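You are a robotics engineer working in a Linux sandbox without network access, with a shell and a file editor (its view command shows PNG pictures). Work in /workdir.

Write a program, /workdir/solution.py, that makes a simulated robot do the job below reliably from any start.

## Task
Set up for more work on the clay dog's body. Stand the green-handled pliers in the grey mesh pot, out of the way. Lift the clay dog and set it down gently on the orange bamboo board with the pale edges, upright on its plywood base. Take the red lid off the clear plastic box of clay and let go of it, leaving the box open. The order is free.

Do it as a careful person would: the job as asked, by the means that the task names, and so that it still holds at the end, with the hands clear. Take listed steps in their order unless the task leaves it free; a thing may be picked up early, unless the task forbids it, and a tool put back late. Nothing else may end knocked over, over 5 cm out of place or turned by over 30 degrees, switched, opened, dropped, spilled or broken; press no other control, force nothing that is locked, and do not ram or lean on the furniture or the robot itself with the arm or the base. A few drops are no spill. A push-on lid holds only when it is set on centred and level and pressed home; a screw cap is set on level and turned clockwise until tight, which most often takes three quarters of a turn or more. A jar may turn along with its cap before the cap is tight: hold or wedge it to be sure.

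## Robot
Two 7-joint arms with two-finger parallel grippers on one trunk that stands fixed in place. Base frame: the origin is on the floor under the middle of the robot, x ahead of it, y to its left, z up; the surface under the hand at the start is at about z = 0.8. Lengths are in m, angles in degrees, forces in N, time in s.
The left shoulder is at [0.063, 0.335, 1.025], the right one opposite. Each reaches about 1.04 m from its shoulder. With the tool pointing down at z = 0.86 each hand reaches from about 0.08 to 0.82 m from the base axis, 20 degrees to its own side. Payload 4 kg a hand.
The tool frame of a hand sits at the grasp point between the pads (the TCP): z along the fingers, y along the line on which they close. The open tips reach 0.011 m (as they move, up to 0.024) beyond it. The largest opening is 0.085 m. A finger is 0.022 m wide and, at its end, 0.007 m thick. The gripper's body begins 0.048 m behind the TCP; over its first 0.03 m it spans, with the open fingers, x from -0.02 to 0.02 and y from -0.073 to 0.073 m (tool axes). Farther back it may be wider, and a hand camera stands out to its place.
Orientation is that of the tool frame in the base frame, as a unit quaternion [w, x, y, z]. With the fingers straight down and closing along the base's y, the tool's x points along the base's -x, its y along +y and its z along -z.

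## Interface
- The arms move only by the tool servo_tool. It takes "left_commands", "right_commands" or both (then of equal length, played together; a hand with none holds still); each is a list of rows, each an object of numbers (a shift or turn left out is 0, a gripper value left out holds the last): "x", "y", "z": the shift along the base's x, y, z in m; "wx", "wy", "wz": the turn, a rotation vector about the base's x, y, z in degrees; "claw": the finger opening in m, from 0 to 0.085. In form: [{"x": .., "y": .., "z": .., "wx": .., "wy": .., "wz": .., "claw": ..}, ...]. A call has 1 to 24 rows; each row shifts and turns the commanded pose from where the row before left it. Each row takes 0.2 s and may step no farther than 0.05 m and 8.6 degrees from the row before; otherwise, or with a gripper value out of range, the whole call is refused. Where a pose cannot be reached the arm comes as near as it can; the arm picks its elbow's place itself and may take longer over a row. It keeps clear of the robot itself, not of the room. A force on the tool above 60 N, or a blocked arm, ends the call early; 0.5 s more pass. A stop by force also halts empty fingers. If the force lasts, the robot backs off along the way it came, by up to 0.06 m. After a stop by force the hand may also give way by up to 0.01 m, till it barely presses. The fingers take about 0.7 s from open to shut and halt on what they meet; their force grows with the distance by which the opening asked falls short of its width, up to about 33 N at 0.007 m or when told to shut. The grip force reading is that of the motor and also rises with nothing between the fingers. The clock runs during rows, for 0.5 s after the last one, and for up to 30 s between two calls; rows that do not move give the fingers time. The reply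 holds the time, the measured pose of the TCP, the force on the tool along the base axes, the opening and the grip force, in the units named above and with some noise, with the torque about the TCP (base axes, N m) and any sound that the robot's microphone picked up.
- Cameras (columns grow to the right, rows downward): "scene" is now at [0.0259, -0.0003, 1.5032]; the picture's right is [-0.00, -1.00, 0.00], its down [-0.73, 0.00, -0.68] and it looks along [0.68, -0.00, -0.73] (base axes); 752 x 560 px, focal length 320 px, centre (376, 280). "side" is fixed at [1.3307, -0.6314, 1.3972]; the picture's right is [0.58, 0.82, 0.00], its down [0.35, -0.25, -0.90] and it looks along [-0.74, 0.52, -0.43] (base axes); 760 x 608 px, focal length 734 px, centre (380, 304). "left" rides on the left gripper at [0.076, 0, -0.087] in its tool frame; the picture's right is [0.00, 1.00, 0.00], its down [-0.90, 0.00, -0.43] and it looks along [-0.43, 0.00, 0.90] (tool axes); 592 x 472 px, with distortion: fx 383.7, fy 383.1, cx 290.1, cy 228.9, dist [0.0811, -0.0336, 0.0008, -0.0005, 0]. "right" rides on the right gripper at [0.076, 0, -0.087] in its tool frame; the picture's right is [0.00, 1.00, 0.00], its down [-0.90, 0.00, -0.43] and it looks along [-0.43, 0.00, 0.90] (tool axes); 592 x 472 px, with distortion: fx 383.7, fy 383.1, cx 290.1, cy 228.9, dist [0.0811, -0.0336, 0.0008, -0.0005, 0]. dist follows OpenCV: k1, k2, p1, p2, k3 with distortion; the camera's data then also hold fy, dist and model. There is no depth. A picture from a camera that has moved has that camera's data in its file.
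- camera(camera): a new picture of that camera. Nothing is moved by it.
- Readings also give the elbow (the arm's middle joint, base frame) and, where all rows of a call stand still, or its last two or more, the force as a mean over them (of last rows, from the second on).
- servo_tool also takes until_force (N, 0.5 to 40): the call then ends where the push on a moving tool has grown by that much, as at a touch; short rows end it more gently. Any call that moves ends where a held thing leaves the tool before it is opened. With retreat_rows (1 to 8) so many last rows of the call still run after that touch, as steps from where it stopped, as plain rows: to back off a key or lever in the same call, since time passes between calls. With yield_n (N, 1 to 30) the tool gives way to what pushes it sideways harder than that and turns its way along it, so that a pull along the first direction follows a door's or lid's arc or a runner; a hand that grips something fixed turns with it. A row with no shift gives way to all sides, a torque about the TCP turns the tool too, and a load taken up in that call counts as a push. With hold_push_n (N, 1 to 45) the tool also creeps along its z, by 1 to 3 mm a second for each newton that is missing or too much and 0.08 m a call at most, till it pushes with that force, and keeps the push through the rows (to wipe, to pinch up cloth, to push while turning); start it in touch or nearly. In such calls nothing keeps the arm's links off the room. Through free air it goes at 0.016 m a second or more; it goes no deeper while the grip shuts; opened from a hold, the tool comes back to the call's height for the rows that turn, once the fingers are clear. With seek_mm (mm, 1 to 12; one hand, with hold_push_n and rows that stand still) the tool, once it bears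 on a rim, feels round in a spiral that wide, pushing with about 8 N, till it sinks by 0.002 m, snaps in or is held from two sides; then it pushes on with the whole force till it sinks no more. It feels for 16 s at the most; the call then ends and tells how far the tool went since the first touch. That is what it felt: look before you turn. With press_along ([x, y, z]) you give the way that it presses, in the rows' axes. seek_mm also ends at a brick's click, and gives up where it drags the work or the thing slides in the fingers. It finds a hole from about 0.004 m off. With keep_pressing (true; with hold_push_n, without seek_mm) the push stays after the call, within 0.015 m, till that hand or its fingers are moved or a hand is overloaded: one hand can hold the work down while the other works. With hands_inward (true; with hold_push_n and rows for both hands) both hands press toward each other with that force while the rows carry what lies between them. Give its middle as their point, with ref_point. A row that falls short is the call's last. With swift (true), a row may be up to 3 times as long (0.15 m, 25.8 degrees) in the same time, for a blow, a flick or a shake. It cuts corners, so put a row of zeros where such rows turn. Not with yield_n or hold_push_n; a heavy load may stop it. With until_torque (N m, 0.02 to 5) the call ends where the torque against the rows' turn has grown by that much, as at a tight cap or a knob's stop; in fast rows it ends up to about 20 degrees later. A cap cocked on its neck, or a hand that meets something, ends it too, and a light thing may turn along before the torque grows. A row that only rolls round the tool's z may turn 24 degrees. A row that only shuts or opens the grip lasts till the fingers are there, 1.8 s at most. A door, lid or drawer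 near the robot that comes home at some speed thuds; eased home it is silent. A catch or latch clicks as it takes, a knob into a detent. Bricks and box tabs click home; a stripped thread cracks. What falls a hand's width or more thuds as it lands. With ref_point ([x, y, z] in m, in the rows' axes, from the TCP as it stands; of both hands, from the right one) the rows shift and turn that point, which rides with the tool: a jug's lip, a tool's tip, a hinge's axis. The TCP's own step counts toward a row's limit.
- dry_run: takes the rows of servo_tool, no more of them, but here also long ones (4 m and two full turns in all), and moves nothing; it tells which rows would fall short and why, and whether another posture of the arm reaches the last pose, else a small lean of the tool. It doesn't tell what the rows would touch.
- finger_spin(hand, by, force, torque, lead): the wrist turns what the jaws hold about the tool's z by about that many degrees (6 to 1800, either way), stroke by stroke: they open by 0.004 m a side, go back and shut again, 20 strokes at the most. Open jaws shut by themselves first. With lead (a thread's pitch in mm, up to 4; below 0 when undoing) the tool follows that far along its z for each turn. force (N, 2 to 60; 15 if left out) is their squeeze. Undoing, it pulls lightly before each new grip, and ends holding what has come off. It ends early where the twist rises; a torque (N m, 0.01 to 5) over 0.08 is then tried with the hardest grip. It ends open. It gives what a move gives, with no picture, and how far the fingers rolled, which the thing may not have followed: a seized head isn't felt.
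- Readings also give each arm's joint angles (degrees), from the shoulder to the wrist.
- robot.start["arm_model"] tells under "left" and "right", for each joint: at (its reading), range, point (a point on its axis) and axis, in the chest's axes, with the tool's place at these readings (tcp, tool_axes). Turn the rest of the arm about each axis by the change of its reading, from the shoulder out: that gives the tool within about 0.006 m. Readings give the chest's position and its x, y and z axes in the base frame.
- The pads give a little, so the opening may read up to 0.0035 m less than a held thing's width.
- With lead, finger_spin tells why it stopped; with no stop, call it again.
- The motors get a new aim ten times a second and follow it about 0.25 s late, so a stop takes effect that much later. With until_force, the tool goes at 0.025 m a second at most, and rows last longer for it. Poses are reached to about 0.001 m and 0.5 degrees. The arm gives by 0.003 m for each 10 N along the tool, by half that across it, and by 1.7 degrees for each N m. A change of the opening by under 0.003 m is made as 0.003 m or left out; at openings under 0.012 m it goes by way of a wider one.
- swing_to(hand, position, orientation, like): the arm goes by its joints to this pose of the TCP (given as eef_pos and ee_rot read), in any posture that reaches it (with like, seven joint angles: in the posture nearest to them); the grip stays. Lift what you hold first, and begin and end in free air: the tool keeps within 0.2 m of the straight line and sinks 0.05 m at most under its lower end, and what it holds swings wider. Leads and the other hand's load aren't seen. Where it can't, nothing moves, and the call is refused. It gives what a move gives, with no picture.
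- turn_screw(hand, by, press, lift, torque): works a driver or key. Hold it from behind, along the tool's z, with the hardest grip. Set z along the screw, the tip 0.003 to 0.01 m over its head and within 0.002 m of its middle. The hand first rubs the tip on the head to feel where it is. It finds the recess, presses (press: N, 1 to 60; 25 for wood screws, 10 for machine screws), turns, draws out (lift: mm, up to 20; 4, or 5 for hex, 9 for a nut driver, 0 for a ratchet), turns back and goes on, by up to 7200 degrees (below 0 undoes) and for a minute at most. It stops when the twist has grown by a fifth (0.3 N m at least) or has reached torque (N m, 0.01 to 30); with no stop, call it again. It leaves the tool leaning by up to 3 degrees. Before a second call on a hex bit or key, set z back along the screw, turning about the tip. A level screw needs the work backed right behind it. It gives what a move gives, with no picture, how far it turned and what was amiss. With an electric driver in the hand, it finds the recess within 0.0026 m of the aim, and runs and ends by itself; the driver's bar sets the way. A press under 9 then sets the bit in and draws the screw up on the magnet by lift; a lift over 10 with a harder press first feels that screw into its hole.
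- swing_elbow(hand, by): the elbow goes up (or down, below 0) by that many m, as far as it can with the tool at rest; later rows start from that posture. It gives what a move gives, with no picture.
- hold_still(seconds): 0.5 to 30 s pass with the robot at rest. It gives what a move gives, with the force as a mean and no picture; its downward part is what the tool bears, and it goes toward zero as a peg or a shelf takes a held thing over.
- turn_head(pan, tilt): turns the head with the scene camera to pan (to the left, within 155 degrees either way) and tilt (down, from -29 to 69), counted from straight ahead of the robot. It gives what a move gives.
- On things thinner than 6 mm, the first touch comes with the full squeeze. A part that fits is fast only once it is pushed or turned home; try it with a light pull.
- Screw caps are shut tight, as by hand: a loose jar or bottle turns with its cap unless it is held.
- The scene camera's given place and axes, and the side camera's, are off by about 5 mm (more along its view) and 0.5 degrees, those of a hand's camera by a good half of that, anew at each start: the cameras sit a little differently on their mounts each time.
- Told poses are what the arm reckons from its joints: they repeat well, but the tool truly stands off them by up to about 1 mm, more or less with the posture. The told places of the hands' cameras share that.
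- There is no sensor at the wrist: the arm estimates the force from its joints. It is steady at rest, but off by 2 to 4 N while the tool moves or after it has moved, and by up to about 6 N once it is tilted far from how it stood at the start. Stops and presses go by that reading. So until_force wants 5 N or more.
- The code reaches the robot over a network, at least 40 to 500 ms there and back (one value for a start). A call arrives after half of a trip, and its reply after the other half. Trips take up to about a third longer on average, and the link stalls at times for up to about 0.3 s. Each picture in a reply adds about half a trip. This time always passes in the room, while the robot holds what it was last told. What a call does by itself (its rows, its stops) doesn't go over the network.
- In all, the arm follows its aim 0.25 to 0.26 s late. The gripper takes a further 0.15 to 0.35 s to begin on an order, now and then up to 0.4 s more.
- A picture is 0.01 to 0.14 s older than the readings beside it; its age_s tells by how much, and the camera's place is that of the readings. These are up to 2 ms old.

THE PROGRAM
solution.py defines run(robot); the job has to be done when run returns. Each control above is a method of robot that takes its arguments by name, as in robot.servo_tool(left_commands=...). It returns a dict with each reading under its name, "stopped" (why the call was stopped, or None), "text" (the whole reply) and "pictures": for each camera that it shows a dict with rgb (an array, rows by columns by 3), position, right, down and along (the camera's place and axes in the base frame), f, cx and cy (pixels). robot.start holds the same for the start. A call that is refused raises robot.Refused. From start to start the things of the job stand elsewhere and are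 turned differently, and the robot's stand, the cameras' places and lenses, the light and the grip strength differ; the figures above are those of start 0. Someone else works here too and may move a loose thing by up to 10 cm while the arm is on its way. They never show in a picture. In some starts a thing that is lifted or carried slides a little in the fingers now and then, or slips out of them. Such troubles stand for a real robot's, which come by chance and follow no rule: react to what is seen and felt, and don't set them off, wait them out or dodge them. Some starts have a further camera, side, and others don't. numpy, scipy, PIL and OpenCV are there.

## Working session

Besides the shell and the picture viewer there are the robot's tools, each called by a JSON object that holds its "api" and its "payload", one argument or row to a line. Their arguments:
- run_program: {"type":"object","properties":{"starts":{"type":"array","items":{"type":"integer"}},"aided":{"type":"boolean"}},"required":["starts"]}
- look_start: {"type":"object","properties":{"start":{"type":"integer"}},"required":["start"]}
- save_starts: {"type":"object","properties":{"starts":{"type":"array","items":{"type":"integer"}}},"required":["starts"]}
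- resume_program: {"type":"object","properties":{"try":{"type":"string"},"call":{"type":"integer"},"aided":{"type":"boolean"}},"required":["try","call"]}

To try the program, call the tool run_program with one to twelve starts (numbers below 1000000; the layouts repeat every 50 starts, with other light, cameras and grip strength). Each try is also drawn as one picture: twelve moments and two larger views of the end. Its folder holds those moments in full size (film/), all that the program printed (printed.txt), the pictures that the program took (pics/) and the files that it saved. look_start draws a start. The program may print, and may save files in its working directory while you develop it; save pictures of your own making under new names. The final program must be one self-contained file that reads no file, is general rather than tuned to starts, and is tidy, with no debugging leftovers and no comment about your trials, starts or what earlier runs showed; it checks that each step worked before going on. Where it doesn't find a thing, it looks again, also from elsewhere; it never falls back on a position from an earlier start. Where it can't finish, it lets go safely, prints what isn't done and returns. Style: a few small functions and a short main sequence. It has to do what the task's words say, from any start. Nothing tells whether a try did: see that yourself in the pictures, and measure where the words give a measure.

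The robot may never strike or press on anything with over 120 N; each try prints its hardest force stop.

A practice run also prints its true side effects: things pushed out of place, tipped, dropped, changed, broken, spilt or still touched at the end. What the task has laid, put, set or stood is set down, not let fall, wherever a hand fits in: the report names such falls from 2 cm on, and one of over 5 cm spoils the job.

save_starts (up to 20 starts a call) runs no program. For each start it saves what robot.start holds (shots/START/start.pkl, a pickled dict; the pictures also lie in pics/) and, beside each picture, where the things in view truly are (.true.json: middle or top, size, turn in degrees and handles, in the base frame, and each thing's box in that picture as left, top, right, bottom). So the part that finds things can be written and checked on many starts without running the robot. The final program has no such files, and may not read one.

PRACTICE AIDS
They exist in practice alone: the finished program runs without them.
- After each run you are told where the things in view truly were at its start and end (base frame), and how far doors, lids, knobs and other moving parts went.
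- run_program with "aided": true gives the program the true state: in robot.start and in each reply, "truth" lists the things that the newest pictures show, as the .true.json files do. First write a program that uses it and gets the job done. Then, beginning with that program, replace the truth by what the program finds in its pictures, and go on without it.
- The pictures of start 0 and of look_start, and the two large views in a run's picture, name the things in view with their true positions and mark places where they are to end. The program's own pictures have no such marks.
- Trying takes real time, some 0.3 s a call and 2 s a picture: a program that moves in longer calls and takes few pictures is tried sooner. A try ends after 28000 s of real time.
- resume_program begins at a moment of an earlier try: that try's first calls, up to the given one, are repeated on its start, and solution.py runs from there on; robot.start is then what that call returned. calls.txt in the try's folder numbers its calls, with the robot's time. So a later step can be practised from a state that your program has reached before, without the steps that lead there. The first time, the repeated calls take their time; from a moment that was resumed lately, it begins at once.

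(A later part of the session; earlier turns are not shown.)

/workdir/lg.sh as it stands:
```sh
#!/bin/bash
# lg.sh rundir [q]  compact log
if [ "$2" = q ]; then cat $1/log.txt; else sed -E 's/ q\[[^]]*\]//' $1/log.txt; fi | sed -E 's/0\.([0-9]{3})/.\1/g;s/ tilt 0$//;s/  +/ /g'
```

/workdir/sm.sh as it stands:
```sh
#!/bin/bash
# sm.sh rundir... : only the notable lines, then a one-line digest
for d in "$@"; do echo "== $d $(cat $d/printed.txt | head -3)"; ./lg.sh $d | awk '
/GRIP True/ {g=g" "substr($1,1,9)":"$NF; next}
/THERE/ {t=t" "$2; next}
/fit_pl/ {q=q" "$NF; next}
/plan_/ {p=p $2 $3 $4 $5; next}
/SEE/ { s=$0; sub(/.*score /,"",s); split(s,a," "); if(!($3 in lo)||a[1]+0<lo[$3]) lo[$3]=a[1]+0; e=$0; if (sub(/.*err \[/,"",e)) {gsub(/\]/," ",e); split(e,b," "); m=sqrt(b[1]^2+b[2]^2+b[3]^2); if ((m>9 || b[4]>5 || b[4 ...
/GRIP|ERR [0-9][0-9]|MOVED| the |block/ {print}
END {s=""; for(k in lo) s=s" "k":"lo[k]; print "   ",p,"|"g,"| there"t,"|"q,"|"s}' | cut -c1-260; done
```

{"api": "run_program", "payload": {
  "starts": [73,74,75,76,77,78,79,100,101,102,103,105],
  "aided": true
}}

```text
start 73: the program ran to its end; ended at 443 s after 216 calls; force stops 0; side effects: none; picture: runs/027_start73/film.png
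truly, at the start (base frame, m): long-nosed pliers middle [0.793, 0.108, 0.871], turned -121.0 degrees; tool pot middle [0.591, 0.159, 0.849], turned 168.0 degrees; clay dog model middle [0.452, -0.241, 0.923], turned -9.0 degrees; bamboo board middle [0.888, 0.052, 0.86], turned -69.0 degrees; scrap box middle [0.47, 0.02, 0.83], turned 0.0 degrees; lid middle [0.47, 0.02, 0.859], turned 0.0 degrees; clay strip middle [0.497, -0.2, 0.823]; thick clay roll middle [0.468, 0.022, 0.82]; steel spatula middle [0.745, -0.188, 0.858], turned -95.0 degrees; purple clay shaper middle [0.79, -0.186, 0.858], turned -107.0 degrees
truly, at the end (base frame, m): long-nosed pliers middle [0.6, 0.17, 0.883], turned -137.0 degrees; tool pot middle [0.59, 0.158, 0.849], turned 169.0 degrees; clay dog model middle [0.863, 0.034, 0.988], turned 138.0 degrees; bamboo board middle [0.889, 0.053, 0.86], turned -69.0 degrees; scrap box middle [0.47, 0.019, 0.83], turned 0.0 degrees
truly, parts that move: pliers arm turns from 0 (shut) to 32 (open) degrees: 0 at the start, 0 to 2.1 on the way, -0 at the end; plywood turntable turns from 0 (shut) to 360 (open) degrees: 0 at the start, -0.7 to 0.2 on the way, -0.7 at the end; middle bench drawer slides from 0 (shut) to 360 (open) mm: 0 at the start, 0 to 0 on the way, 0 at the end; calipers leg turns from -10 (shut) to 70 (open) degrees: 0 at the start, 0 to 0 on the way, 0 at the end

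start 74: the program ran to its end; ended at 403 s after 217 calls; force stops 0; side effects: none; picture: runs/027_start74/film.png
truly, at the start (base frame, m): long-nosed pliers middle [0.793, 0.158, 0.871], turned -121.0 degrees; tool pot middle [0.389, 0.242, 0.849], turned 71.0 degrees; clay dog model middle [0.528, -0.319, 0.923], turned 56.0 degrees; bamboo board middle [0.888, 0.102, 0.86], turned -69.0 degrees; scrap box middle [0.47, 0.07, 0.83], turned 0.0 degrees; lid middle [0.47, 0.07, 0.859], turned 0.0 degrees; clay strip middle [0.51, -0.261, 0.823]; thick clay roll middle [0.468, 0.072, 0.82]
truly, at the end (base frame, m): long-nosed pliers middle [0.398, 0.255, 0.883], turned -138.0 degrees; tool pot middle [0.388, 0.242, 0.849], turned 71.0 degrees; clay dog model middle [0.862, 0.084, 0.988], turned 137.0 degrees; bamboo board middle [0.887, 0.102, 0.86], turned -69.0 degrees; scrap box middle [0.47, 0.07, 0.83], turned 0.0 degrees; pliers arm middle [0.388, 0.275, 0.909], turned to -0.0 degrees (shut 0.0, open 32.0)
truly, parts that move: pliers arm turns from 0 (shut) to 32 (open) degrees: 0 at the start, 0 to 2.3 on the way, -0 at the end; plywood turntable turns from 0 (shut) to 360 (open) degrees: 0 at the start, -0.2 to 0.2 on the way, 0.1 at the end; left bench drawer slides from 0 (shut) to 360 (open) mm: 0 at the start, 0 to 0 on the way, 0 at the end; calipers leg turns from -10 (shut) to 70 (open) degrees: 0 at the start, 0 to 0 on the way, 0 at the end; middle bench drawer slides from 0 (shut) to 360 (open) mm: 0 at the start, 0 to 0 on the way, 0 at the end

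start 75: the program ran to its end; ended at 451 s after 244 calls; force stops 0; side effects: none; picture: runs/027_start75/film.png
truly, at the start (base frame, m): long-nosed pliers middle [0.793, 0.208, 0.871], turned -121.0 degrees; tool pot middle [0.466, 0.487, 0.849], turned -93.0 degrees; clay dog model middle [0.437, -0.088, 0.923], turned -11.0 degrees; bamboo board middle [0.888, 0.152, 0.86], turned -69.0 degrees; scrap box middle [0.47, 0.12, 0.83], turned 0.0 degrees; clay strip middle [0.484, -0.048, 0.823]; lid middle [0.47, 0.12, 0.859], turned 0.0 degrees; thick clay roll middle [0.468, 0.122, 0.82]; steel spatula middle [0.745, -0.088, 0.858], turned -95.0 degrees; purple clay shaper middle [0.79, -0.086, 0.858], turned -107.0 degrees
truly, at the end (base frame, m): long-nosed pliers middle [0.463, 0.503, 0.883], turned -98.0 degrees; tool pot middle [0.466, 0.486, 0.849], turned -92.0 degrees; clay dog model middle [0.866, 0.136, 0.988], turned 136.0 degrees; bamboo board middle [0.888, 0.152, 0.86], turned -69.0 degrees; scrap box middle [0.471, 0.121, 0.83], turned -1.0 degrees; pliers arm middle [0.443, 0.51, 0.909], turned to 0.1 degrees (shut 0.0, open 32.0)
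truly, parts that move: left bench drawer slides from 0 (shut) to 360 (open) mm: 0 at the start, 0 to 0 on the way, 0 at the end; pliers arm turns from 0 (shut) to 32 (open) degrees: 0 at the start, 0 to 1.2 on the way, 0.1 at the end; plywood turntable turns from 0 (shut) to 360 (open) degrees: 0 at the start, -0.3 to 0 on the way, -0.3 at the end; middle bench drawer slides from 0 (shut) to 360 (open) mm: 0 at the start, 0 to 0 on the way, 0 at the end; calipers leg turns from -10 (shut) to 70 (open) degrees: 0 at the start, 0 to 0 on the way, 0 at the end; right bench drawer slides from 0 (shut) to 360 (open) mm: 0 at the start, 0 to 0 on the way, 0 at the end

start 76: the program ran to its end; ended at 435 s after 218 calls; force stops 0; side effects: none; picture: runs/027_start76/film.png
truly, at the start (base frame, m): long-nosed pliers middle [0.843, 0.108, 0.871], turned -121.0 degrees; tool pot middle [0.602, 0.269, 0.849], turned -174.0 degrees; clay dog model middle [0.506, -0.417, 0.923], turned 8.0 degrees; bamboo board middle [0.938, 0.052, 0.86], turned -69.0 degrees; scrap box middle [0.52, 0.02, 0.83], turned 0.0 degrees; lid middle [0.52, 0.02, 0.859], turned 0.0 degrees; thick clay roll middle [0.518, 0.022, 0.82]
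truly, at the end (base frame, m): long-nosed pliers middle [0.609, 0.284, 0.883], turned -122.0 degrees; tool pot middle [0.602, 0.27, 0.849], turned -171.0 degrees; clay dog model middle [0.917, 0.035, 0.988], turned 139.0 degrees; bamboo board middle [0.936, 0.051, 0.86], turned -68.0 degrees; scrap box middle [0.52, 0.02, 0.83], turned 0.0 degrees
truly, parts that move: pliers arm turns from 0 (shut) to 32 (open) degrees: 0 at the start, 0 to 2.5 on the way, -0 at the end; plywood turntable turns from 0 (shut) to 360 (open) degrees: 0 at the start, 0 to 0.5 on the way, 0.5 at the end; left bench drawer slides from 0 (shut) to 360 (open) mm: 0 at the start, 0 to 0 on the way, 0 at the end; calipers leg turns from -10 (shut) to 70 (open) degrees: 0 at the start, 0 to 0 on the way, 0 at the end; right bench drawer slides from 0 (shut) to 360 (open) mm: 0 at the start, 0 to 0 on the way, 0 at the end; middle bench drawer slides from 0 (shut) to 360 (open) mm: 0 at the start, 0 to 0 on the way, 0 at the end

start 77: the program ran to its end; ended at 576 s after 295 calls; force stops 0; side effects: none; picture: runs/027_start77/film.png
truly, at the start (base frame, m): long-nosed pliers middle [0.743, 0.108, 0.871], turned -121.0 degrees; tool pot middle [0.395, 0.281, 0.849], turned 65.0 degrees; clay dog model middle [0.53, -0.351, 0.923], turned -70.0 degrees; bamboo board middle [0.838, 0.052, 0.86], turned -69.0 degrees; scrap box middle [0.42, 0.02, 0.83], turned 0.0 degrees; lid middle [0.42, 0.02, 0.859], turned 0.0 degrees; thick clay roll middle [0.418, 0.022, 0.82]; clay pellet middle [0.599, 0.427, 0.812]
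truly, at the end (base frame, m): long-nosed pliers middle [0.404, 0.293, 0.882], turned -129.0 degrees; tool pot middle [0.394, 0.281, 0.849], turned 65.0 degrees; clay dog model middle [0.813, 0.038, 0.988], turned 139.0 degrees; bamboo board middle [0.837, 0.052, 0.86], turned -69.0 degrees; scrap box middle [0.42, 0.02, 0.83], turned 0.0 degrees; pliers arm middle [0.391, 0.313, 0.907], turned to 0.0 degrees (shut 0.0, open 32.0)
truly, parts that move: pliers arm turns from 0 (shut) to 32 (open) degrees: 0 at the start, 0 to 0.7 on the way, 0 at the end; plywood turntable turns from 0 (shut) to 360 (open) degrees: 0 at the start, -0.1 to 0.2 on the way, 0.1 at the end; left bench drawer slides from 0 (shut) to 360 (open) mm: 0 at the start, 0 to 0 on the way, 0 at the end; calipers leg turns from -10 (shut) to 70 (open) degrees: 0 at the start, 0 to 0 on the way, 0 at the end; middle bench drawer slides from 0 (shut) to 360 (open) mm: 0 at the start, 0 to 0 on the way, 0 at the end

start 78: the program ran to its end; ended at 335 s after 176 calls; force stops 0; side effects: dog model tipped; clay strip was pushed out of place; dog model was dropped, not set down; picture: runs/027_start78/film.png
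truly, at the start (base frame, m): long-nosed pliers middle [0.743, 0.108, 0.871], turned -121.0 degrees; tool pot middle [0.476, 0.242, 0.849], turned 174.0 degrees; clay dog model middle [0.401, -0.384, 0.923], turned -141.0 degrees; bamboo board middle [0.838, 0.052, 0.86], turned -69.0 degrees; scrap box middle [0.42, 0.02, 0.83], turned 0.0 degrees; lid middle [0.42, 0.02, 0.859], turned 0.0 degrees; thick clay roll middle [0.418, 0.022, 0.82]; pliers arm middle [0.775, 0.117, 0.871], turned to 0.0 degrees (shut 0.0, open 32.0)
truly, at the end (base frame, m): long-nosed pliers middle [0.483, 0.255, 0.883], turned -132.0 degrees; tool pot middle [0.475, 0.241, 0.849], turned 174.0 degrees; clay dog model middle [0.778, 0.401, 0.854], turned 57.0 degrees; bamboo board middle [0.833, 0.049, 0.86], turned -67.0 degrees; scrap box middle [0.42, 0.02, 0.83], turned 0.0 degrees; pliers arm middle [0.471, 0.274, 0.908], turned to 0.0 degrees (shut 0.0, open 32.0)
truly, parts that move: pliers arm turns from 0 (shut) to 32 (open) degrees: 0 at the start, 0 to 1.3 on the way, 0 at the end; plywood turntable turns from 0 (shut) to 360 (open) degrees: 0 at the start, -0.1 to 1.5 on the way, 1.5 at the end; left bench drawer slides from 0 (shut) to 360 (open) mm: 0 at the start, 0 to 0 on the way, 0 at the end; calipers leg turns from -10 (shut) to 70 (open) degrees: 0 at the start, 0 to 0 on the way, 0 at the end; right bench drawer slides from 0 (shut) to 360 (open) mm: 0 at the start, 0 to 0 on the way, 0 at the end; middle bench drawer slides from 0 (shut) to 360 (open) mm: 0 at the start, 0 to 0 on the way, 0 at the end
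Not done: dog on the board, lid off the box (the dog cannot be seen)

start 79: the program ran to its end; ended at 413 s after 223 calls; force stops 0; side effects: none; picture: runs/027_start79/film.png
truly, at the start (base frame, m): long-nosed pliers middle [0.843, 0.108, 0.871], turned -121.0 degrees; tool pot middle [0.579, 0.266, 0.849], turned -56.0 degrees; clay dog model middle [0.51, -0.161, 0.923], turned 66.0 degrees; bamboo board middle [0.938, 0.052, 0.86], turned -69.0 degrees; scrap box middle [0.52, 0.02, 0.83], turned 0.0 degrees; clay strip middle [0.483, -0.107, 0.823]; lid middle [0.52, 0.02, 0.859], turned 0.0 degrees; thick clay roll middle [0.518, 0.022, 0.82]
truly, at the end (base frame, m): long-nosed pliers middle [0.587, 0.28, 0.884], turned -90.0 degrees; tool pot middle [0.578, 0.267, 0.849], turned -60.0 degrees; clay dog model middle [0.915, 0.03, 0.988], turned 139.0 degrees; bamboo board middle [0.943, 0.055, 0.86], turned -71.0 degrees; scrap box middle [0.521, 0.018, 0.83], turned 1.0 degrees
truly, parts that move: pliers arm turns from 0 (shut) to 32 (open) degrees: 0 at the start, 0 to 32 on the way, 26 at the end; plywood turntable turns from 0 (shut) to 360 (open) degrees: 0 at the start, -1.9 to 0.1 on the way, -1.9 at the end; left bench drawer slides from 0 (shut) to 360 (open) mm: 0 at the start, 0 to 0 on the way, 0 at the end; middle bench drawer slides from 0 (shut) to 360 (open) mm: 0 at the start, 0 to 0 on the way, 0 at the end; calipers leg turns from -10 (shut) to 70 (open) degrees: 0 at the start, 0 to 0 on the way, 0 at the end

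start 100: the program ran to its end; ended at 360 s after 218 calls; force stops 0; side effects: none; picture: runs/027_start100/film.png
truly, at the start (base frame, m): long-nosed pliers middle [0.743, 0.158, 0.871], turned -121.0 degrees; tool pot middle [0.36, 0.421, 0.849], turned -120.0 degrees; clay dog model middle [0.507, -0.322, 0.923], turned 179.0 degrees; bamboo board middle [0.838, 0.102, 0.86], turned -69.0 degrees; scrap box middle [0.42, 0.07, 0.83], turned 0.0 degrees; lid middle [0.42, 0.07, 0.859], turned 0.0 degrees; thick clay roll middle [0.418, 0.072, 0.82]; steel spatula middle [0.695, -0.138, 0.858], turned -95.0 degrees
truly, at the end (base frame, m): long-nosed pliers middle [0.362, 0.437, 0.883], turned -100.0 degrees; tool pot middle [0.36, 0.421, 0.849], turned -120.0 degrees; clay dog model middle [0.817, 0.086, 0.988], turned 140.0 degrees; bamboo board middle [0.838, 0.102, 0.86], turned -69.0 degrees; scrap box middle [0.422, 0.073, 0.83], turned -1.0 degrees; pliers arm middle [0.341, 0.447, 0.907], turned to 0.4 degrees (shut 0.0, open 32.0)
truly, parts that move: pliers arm turns from 0 (shut) to 32 (open) degrees: 0 at the start, 0 to 0.8 on the way, 0.4 at the end; plywood turntable turns from 0 (shut) to 360 (open) degrees: 0 at the start, -0.2 to 0 on the way, -0.2 at the end; left bench drawer slides from 0 (shut) to 360 (open) mm: 0 at the start, 0 to 0 on the way, 0 at the end; calipers leg turns from -10 (shut) to 70 (open) degrees: 0 at the start, 0 to 0 on the way, 0 at the end; middle bench drawer slides from 0 (shut) to 360 (open) mm: 0 at the start, 0 to 0 on the way, 0 at the end; right bench drawer slides from 0 (shut) to 360 (open) mm: 0 at the start, 0 to 0 on the way, 0 at the end

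start 101: the program ran to its end; ended at 448 s after 253 calls; force stops 0; side effects: none; picture: runs/027_start101/film.png
truly, at the start (base frame, m): long-nosed pliers middle [0.793, 0.108, 0.871], turned -121.0 degrees; tool pot middle [0.506, 0.139, 0.849], turned 87.0 degrees; clay dog model middle [0.429, -0.347, 0.923], turned 38.0 degrees; bamboo board middle [0.888, 0.052, 0.86], turned -69.0 degrees; scrap box middle [0.47, 0.02, 0.83], turned 0.0 degrees; lid middle [0.47, 0.02, 0.859], turned 0.0 degrees; thick clay roll middle [0.468, 0.022, 0.82]; clay strip middle [0.43, -0.286, 0.823]; clay pellet middle [0.649, 0.427, 0.812]
truly, at the end (base frame, m): long-nosed pliers middle [0.518, 0.149, 0.882], turned -135.0 degrees; tool pot middle [0.506, 0.139, 0.849], turned 88.0 degrees; clay dog model middle [0.859, 0.03, 0.988], turned 141.0 degrees; bamboo board middle [0.89, 0.053, 0.86], turned -69.0 degrees; scrap box middle [0.47, 0.02, 0.83], turned 0.0 degrees
truly, parts that move: pliers arm turns from 0 (shut) to 32 (open) degrees: 0 at the start, 0 to 1.8 on the way, -0 at the end; plywood turntable turns from 0 (shut) to 360 (open) degrees: 0 at the start, -0.7 to 0.8 on the way, -0.7 at the end; middle bench drawer slides from 0 (shut) to 360 (open) mm: 0 at the start, 0 to 0 on the way, 0 at the end; left bench drawer slides from 0 (shut) to 360 (open) mm: 0 at the start, 0 to 0 on the way, 0 at the end; calipers leg turns from -10 (shut) to 70 (open) degrees: 0 at the start, 0 to 0 on the way, 0 at the end

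start 102: the program ran to its end; ended at 382 s after 219 calls; force stops 0; side effects: none; picture: runs/027_start102/film.png
truly, at the start (base frame, m): long-nosed pliers middle [0.843, 0.208, 0.871], turned -121.0 degrees; tool pot middle [0.451, 0.424, 0.849], turned 95.0 degrees; clay dog model middle [0.605, -0.317, 0.923], turned -172.0 degrees; bamboo board middle [0.938, 0.152, 0.86], turned -69.0 degrees; scrap box middle [0.52, 0.12, 0.83], turned 0.0 degrees; lid middle [0.52, 0.12, 0.859], turned 0.0 degrees; thick clay roll middle [0.518, 0.122, 0.82]
truly, at the end (base frame, m): long-nosed pliers middle [0.455, 0.438, 0.882], turned -98.0 degrees; tool pot middle [0.449, 0.423, 0.849], turned 94.0 degrees; clay dog model middle [0.913, 0.138, 0.988], turned 137.0 degrees; bamboo board middle [0.938, 0.152, 0.86], turned -69.0 degrees; scrap box middle [0.521, 0.119, 0.83], turned 0.0 degrees; pliers arm middle [0.434, 0.452, 0.905], turned to -0.0 degrees (shut 0.0, open 32.0)
truly, parts that move: pliers arm turns from 0 (shut) to 32 (open) degrees: 0 at the start, 0 to 2.5 on the way, -0 at the end; plywood turntable turns from 0 (shut) to 360 (open) degrees: 0 at the start, 0 to 0.1 on the way, -0 at the end; left bench drawer slides from 0 (shut) to 360 (open) mm: 0 at the start, 0 to 0 on the way, 0 at the end; calipers leg turns from -10 (shut) to 70 (open) degrees: 0 at the start, 0 to 0 on the way, 0 at the end; right bench drawer slides from 0 (shut) to 360 (open) mm: 0 at the start, 0 to 0 on the way, 0 at the end; middle bench drawer slides from 0 (shut) to 360 (open) mm: 0 at the start, 0 to 0 on the way, 0 at the end

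start 103: the program ran to its end; ended at 492 s after 279 calls; force stops 0; side effects: none; picture: runs/027_start103/film.png
truly, at the start (base frame, m): long-nosed pliers middle [0.743, 0.158, 0.871], turned -121.0 degrees; tool pot middle [0.343, 0.212, 0.849], turned -50.0 degrees; clay dog model middle [0.438, -0.423, 0.923], turned 168.0 degrees; bamboo board middle [0.838, 0.102, 0.86], turned -69.0 degrees; scrap box middle [0.42, 0.07, 0.83], turned 0.0 degrees; lid middle [0.42, 0.07, 0.859], turned 0.0 degrees; thick clay roll middle [0.418, 0.072, 0.82]; pliers arm middle [0.775, 0.167, 0.871], turned to 0.0 degrees (shut 0.0, open 32.0); steel spatula middle [0.695, -0.138, 0.858], turned -95.0 degrees
truly, at the end (base frame, m): long-nosed pliers middle [0.354, 0.221, 0.883], turned -141.0 degrees; tool pot middle [0.341, 0.211, 0.849], turned -50.0 degrees; clay dog model middle [0.809, 0.078, 0.988], turned 140.0 degrees; bamboo board middle [0.843, 0.105, 0.86], turned -71.0 degrees; scrap box middle [0.422, 0.068, 0.83], turned 1.0 degrees; pliers arm middle [0.345, 0.243, 0.907], turned to -0.0 degrees (shut 0.0, open 32.0)
truly, parts that move: pliers arm turns from 0 (shut) to 32 (open) degrees: 0 at the start, 0 to 1.2 on the way, -0 at the end; plywood turntable turns from 0 (shut) to 360 (open) degrees: 0 at the start, -2 to 0 on the way, -2 at the end; middle bench drawer slides from 0 (shut) to 360 (open) mm: 0 at the start, 0 to 0 on the way, 0 at the end; left bench drawer slides from 0 (shut) to 360 (open) mm: 0 at the start, 0 to 0 on the way, 0 at the end; calipers leg turns from -10 (shut) to 70 (open) degrees: 0 at the start, 0 to 0 on the way, 0 at the end; right bench drawer slides from 0 (shut) to 360 (open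) mm: 0 at the start, 0 to 0 on the way, 0 at the end

start 105: the program ran to its end; ended at 408 s after 198 calls; force stops 0; side effects: none; picture: runs/027_start105/film.png
truly, at the start (base frame, m): long-nosed pliers middle [0.793, 0.158, 0.871], turned -121.0 degrees; tool pot middle [0.383, 0.42, 0.849], turned 24.0 degrees; clay dog model middle [0.553, -0.234, 0.923], turned 150.0 degrees; bamboo board middle [0.888, 0.102, 0.86], turned -69.0 degrees; scrap box middle [0.47, 0.07, 0.83], turned 0.0 degrees; lid middle [0.47, 0.07, 0.859], turned 0.0 degrees; thick clay roll middle [0.468, 0.072, 0.82]; clay strip middle [0.496, -0.256, 0.823]
truly, at the end (base frame, m): long-nosed pliers middle [0.386, 0.434, 0.883], turned -108.0 degrees; tool pot middle [0.382, 0.418, 0.849], turned 24.0 degrees; clay dog model middle [0.858, 0.08, 0.988], turned 141.0 degrees; bamboo board middle [0.891, 0.104, 0.86], turned -70.0 degrees; scrap box middle [0.471, 0.069, 0.83], turned 0.0 degrees; pliers arm middle [0.367, 0.447, 0.907], turned to 0.0 degrees (shut 0.0, open 32.0)
truly, parts that move: pliers arm turns from 0 (shut) to 32 (open) degrees: 0 at the start, 0 to 0.3 on the way, 0 at the end; plywood turntable turns from 0 (shut) to 360 (open) degrees: 0 at the start, -1.4 to 0.1 on the way, -1.4 at the end; left bench drawer slides from 0 (shut) to 360 (open) mm: 0 at the start, 0 to 0 on the way, 0 at the end; middle bench drawer slides from 0 (shut) to 360 (open) mm: 0 at the start, 0 to 0 on the way, 0 at the end; calipers leg turns from -10 (shut) to 70 (open) degrees: 0 at the start, 0 to 0 on the way, 0 at the end
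```

```bash
cd /workdir; ./sm.sh runs/027_* | cut -c1-190 | grep -v '^    (' ; ./lg.sh runs/027_start78 q | sed -n '/see_dog\|SEE.*dog/,$p' | cut -c1-170 | head -70
```

```text
== runs/027_start100 
== runs/027_start101 
fetch_pliers #37 t58 L [.808 .165 .917] F[-0 0 1] w.0000 stopped in row 1 (left hand): the held thing left the tool; the commanded pose is now the 
 SEE #45 pot [.407 .041 .800] 0 score 0.00 err [-99.2 -97.7 0.0] 0.0
== runs/027_start102 
== runs/027_start103 
 MOVED #28 long-nosed pliers [.743, .158, .871] -121.0 -> [.787, .088, .871] -85.0
 SEE #106 dog [.435 -.414 .800] 257 score 0.82 err [-2.6 8.8 0.0] -0.7
carry_dog #123 t212 R [.424 -.324 .990] F[1 -1 -1] w.0340 stopped in row 5 (right hand): the held thing left the tool; the commanded pose is now the 
== runs/027_start105 
== runs/027_start73 
== runs/027_start74 
 SEE #164 lid [.464 .066 .827] 0 score 0.79 err [-6.3 -4.2 -41.0] 0.0
 SEE #186 lid [.456 .071 .868] -1 score 0.88 err [-13.9 1.1 0.0] -0.9
== runs/027_start75 
 MOVED #27 long-nosed pliers [.793, .208, .871] -121.0 -> [.839, 0.13, .871] -73.0
== runs/027_start76 
== runs/027_start77 
fetch_pliers #37 t68 L [.737 .170 .999] F[1 0 0] w.0000 stopped in row 3 (left hand): the held thing left the tool; the commanded pose is now the 
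 SEE #45 pot [.295 .182 .800] 0 score 0.00 err [-99.5 -98.7 0.0] 0.0
carry_dog #138 t266 R [.470 -.286 .997] F[2 -3 13] w.0376 ERR 10 1
== runs/027_start78 Not done: dog on the board, lid off the box (the dog cannot be seen)
 SEE #151 dog [.456 -.299 .800] 0 score 0.00 err [-322.1 -699.9 69.0] -147.0 tilt 97
 SEE #157 dog [.352 -.548 .800] 0 score 0.00 err [-426.0 -949.0 69.0] -147.0 tilt 97
 SEE #163 dog [.452 -.198 .800] 0 score 0.00 err [-326.0 -599.0 69.0] -147.0 tilt 97
 SEE #169 dog [.419 .062 .800] -6 score 0.07 err [-358.7 -339.1 69.0] -152.7 tilt 97
 SEE #175 dog [.484 .293 .800] 95 score 0.09 err [-294.4 -107.7 69.0] -51.7 tilt 97
== runs/027_start79 
 SEE #90 dog [.506 -.153 .800] 157 score 0.88 err [-3.5 8.3 0.0] 0.9
see_dog #82 t156 R [.448 -.340 1.274] F[-0 3 2] w.0851 q[-8 -8 -1 80 -6 80 11] 
 SEE #84 dog [.401 -.386 .800] 309 score 0.96 err [-0.3 -2.5 0.0] 0.4
aim #85 t161 R [.356 -.380 1.155] F[-0 3 2] w.0851 q[-15 -24 -2 112 -3 62 5] 
see_dog #88 t164 R [.352 -.403 1.155] F[-2 4 1] w.0851 q[-14 -24 3 112 -4 62 9] 
 SEE #90 dog [.398 -.383 .800] 307 score 0.98 err [-2.9 0.6 0.0] -2.5
take_by_chest #91 t172 R [.390 -.405 1.091] F[-1 -1 2] w.0851 q[9 3 23 95 -1 82 142] 
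take_by_chest #92 t178 R [.389 -.405 .960] F[-2 0 -0] w.0851 q[6 10 22 113 -4 57 145] 
still_there #93 t180 R [.394 -.411 .964] F[-1 1 1] w.0851 q[5 10 23 112 -5 58 146] 
still_there #96 t183 R [.390 -.405 .960] F[-1 -0 -0] w.0851 q[6 10 22 113 -4 58 145] 
 THERE 0.89
take_by_chest GRIP True #99 t188 R [.389 -.404 .961] F[-3 1 1] M[0.02 -0.73 0.29] w.0535 q[6 9 22 114 -4 57 145] 
carry_dog #100 t190 R [.389 -.405 .987] F[-0 0 1] M[-0.05 -0.16 0.14] w.0469 q[6 8 22 109 -3 64 144] 
carry_dog #101 t193 R [.443 -.294 .992] F[-2 -6 8] M[-0.34 -0.23 0.06] w.0449 q[20 14 18 102 -4 65 126] ERR 5 1
carry_dog #102 t196 R [.431 -.263 .993] F[-1 -0 19] M[-0.27 -0.28 0.70] w.0429 q[35 12 30 104 -7 64 46] ERR 6 2
carry_dog #103 t197 R [.430 -.263 .994] F[2 3 28] M[-0.18 -0.31 0.81] w.0416 q[34 13 30 104 -8 65 46] ERR 6 1
carry_dog #104 t199 R [.431 -.262 .996] F[-0 1 4] w.0373 q[34 13 30 103 -8 66 47] TOUCH 
let_go #106 t205 R [.429 -.266 1.103] F[2 -1 -0] w.0851 q[34 8 29 88 -5 85 43] ERR 7 2
park #107 t206 R [.430 -.266 1.120] F[-1 -0 -0] w.0851 q[34 8 29 85 -4 88 43] 
park #108 t209 R [.370 -.470 1.270] F[1 2 1] w.0851 q[20 -16 31 81 9 87 -1] 
aim #109 t213 L [.389 -.194 1.295] F[-4 4 0] w.0851 q[42 25 -33 42 20 82 -8] 
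see_dog #112 t217 L [.357 -.213 1.294] F[-2 2 -2] w.0851 q[48 24 -32 42 22 82 -12] 
 SEE #114 dog [.441 -.272 .800] 223 score 0.97 err [0.6 -0.4 0.0] 0.7
aim #115 t222 L [.417 -.234 1.182] F[-1 2 -2] w.0851 q[44 32 -31 50 21 72 -10] 
see_dog #118 t225 L [.395 -.248 1.181] F[-0 3 -0] w.0851 q[47 32 -30 50 22 72 -13] 
 SEE #120 dog [.441 -.274 .800] 224 score 0.77 err [0.7 -2.0 0.0] 2.0
take_by_flank swing #121 t235 L [.381 -.211 1.202] F[-1 2 -3] w.0851 q[52 14 -23 115 -46 -42 -50] 
take_by_flank #122 t238 L [.381 -.213 .963] F[-1 6 -2] w.0851 q[55 49 -22 127 -25 -82 -72] 
still_there #123 t240 L [.373 -.215 .962] F[-0 6 -2] w.0851 q[56 49 -23 127 -27 -83 -71] 
still_there #126 t243 L [.381 -.213 .962] F[-2 6 -3] w.0851 q[55 49 -23 127 -25 -83 -72] 
 THERE 1.00
take_by_flank #129 t249 L [.428 -.262 .952] F[-1 3 -1] w.0851 q[53 52 -21 115 -22 -74 -69] 
still_there #130 t250 L [.421 -.264 .953] F[1 4 -2] w.0851 q[54 52 -21 115 -24 -75 -69] 
still_there #133 t253 L [.429 -.262 .952] F[-2 4 -4] w.0851 q[53 52 -21 115 -22 -74 -69] 
 THERE 1.00
take_by_flank GRIP True #136 t258 L [.428 -.262 .952] F[-1 3 -2] M[-0.80 -0.36 0.00] w.0700 q[53 52 -21 115 -22 -74 -69] 
carry_dog #137 t260 L [.428 -.262 .981] F[-1 5 -12] M[-0.59 -0.50 -0.34] w.0700 q[52 48 -22 115 -24 -70 -67] 
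carry_dog #138 t262 L [.429 -.262 1.045] F[-1 3 -12] M[-0.53 -0.39 -0.39] w.0700 q[51 40 -23 114 -28 -63 -63] 
carry_dog #139 t268 L [.804 .049 1.049] F[-3 5 -10] M[-0.48 -0.39 -0.33] w.0693 q[-7 50 -25 89 50 -37 -108] 
carry_dog #140 t271 L [.804 .049 1.024] F[-3 4 -8] M[-0.52 -0.45 -0.04] w.0693 q[-7 52 -25 89 49 -40 -105] TOUCH 
carry_dog #141 t272 L [.804 .049 1.024] F[-3 4 -6] M[-0.51 -0.61 0.05] w.0693 q[-7 53 -25 89 49 -40 -105] TOUCH 
let_go #143 t276 L [.724 .123 1.035] F[-0 4 -11] w.0855 q[-17 44 -25 107 52 -49 -102] 
park #144 t279 L [.724 .123 1.218] F[-2 6 -12] w.0855 q[-22 27 -32 95 75 -34 -140] 
park swing #145 t287 L [.371 .470 1.270] F[-1 1 -1] w.0851 q[-2 -12 19 80 1 87 7] 
aim #146 t291 L [.703 .088 1.313] F[-4 4 -4] w.0851 q[19 32 -4 25 3 83 -1] 
see_dog #149 t294 L [.688 .050 1.313] F[-2 2 -1] w.0851 q[24 32 -3 25 5 83 -4] 
 SEE #151 dog [.456 -.299 .800] 0 score 0.00 err [-322.1 -699.9 69.0] -147.0 tilt 97
aim #152 t299 L [.599 -.116 1.303] F[-1 3 -2] w.0851 q[36 28 -8 39 6 69 -2] 
see_dog #155 t302 L [.574 -.145 1.303] F[-2 2 -1] w.0851 q[41 28 -7 39 8 69 -6] 
 SEE #157 dog [.352 -.548 .800] 0 score 0.00 err [-426.0 -949.0 69.0] -147.0 tilt 97
aim #158 t309 L [.696 .176 1.313] F[-3 2 -2] w.0851 q[12 25 -1 38 -1 77 1] 
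see_dog #161 t312 L [.686 .137 1.314] F[-2 2 -2] w.0851 q[18 25 -0 38 2 77 -4] 
 SEE #163 dog [.452 -.198 .800] 0 score 0.00 err [-326.0 -599.0 69.0] -147.0 tilt 97
aim #164 t317 L [.456 .033 1.329] F[-3 3 -3] w.0851 q[30 10 -10 50 2 90 -1] 
see_dog #167 t321 L [.432 .001 1.328] F[-2 3 -3] w.0851 q[35 10 -11 50 6 91 -7] 
 SEE #169 dog [.419 .062 .800] -6 score 0.07 err [-358.7 -339.1 69.0] -152.7 tilt 97
aim #170 t327 L [.445 .304 1.327] F[-3 -0 -1] w.0851 q[13 -6 8 67 1 89 0] 
see_dog #173 t330 L [.442 .263 1.327] F[-1 2 -0] w.0851 q[16 -6 2 67 5 89 -8] 
 SEE #175 dog [.484 .293 .800] 95 score 0.09 err [-294.4 -107.7 69.0] -51.7 tilt 97
park #176 t335 L [.369 .470 1.270] F[-3 -0 -1] w.0851 q[6 -14 24 81 4 86 4] 
```

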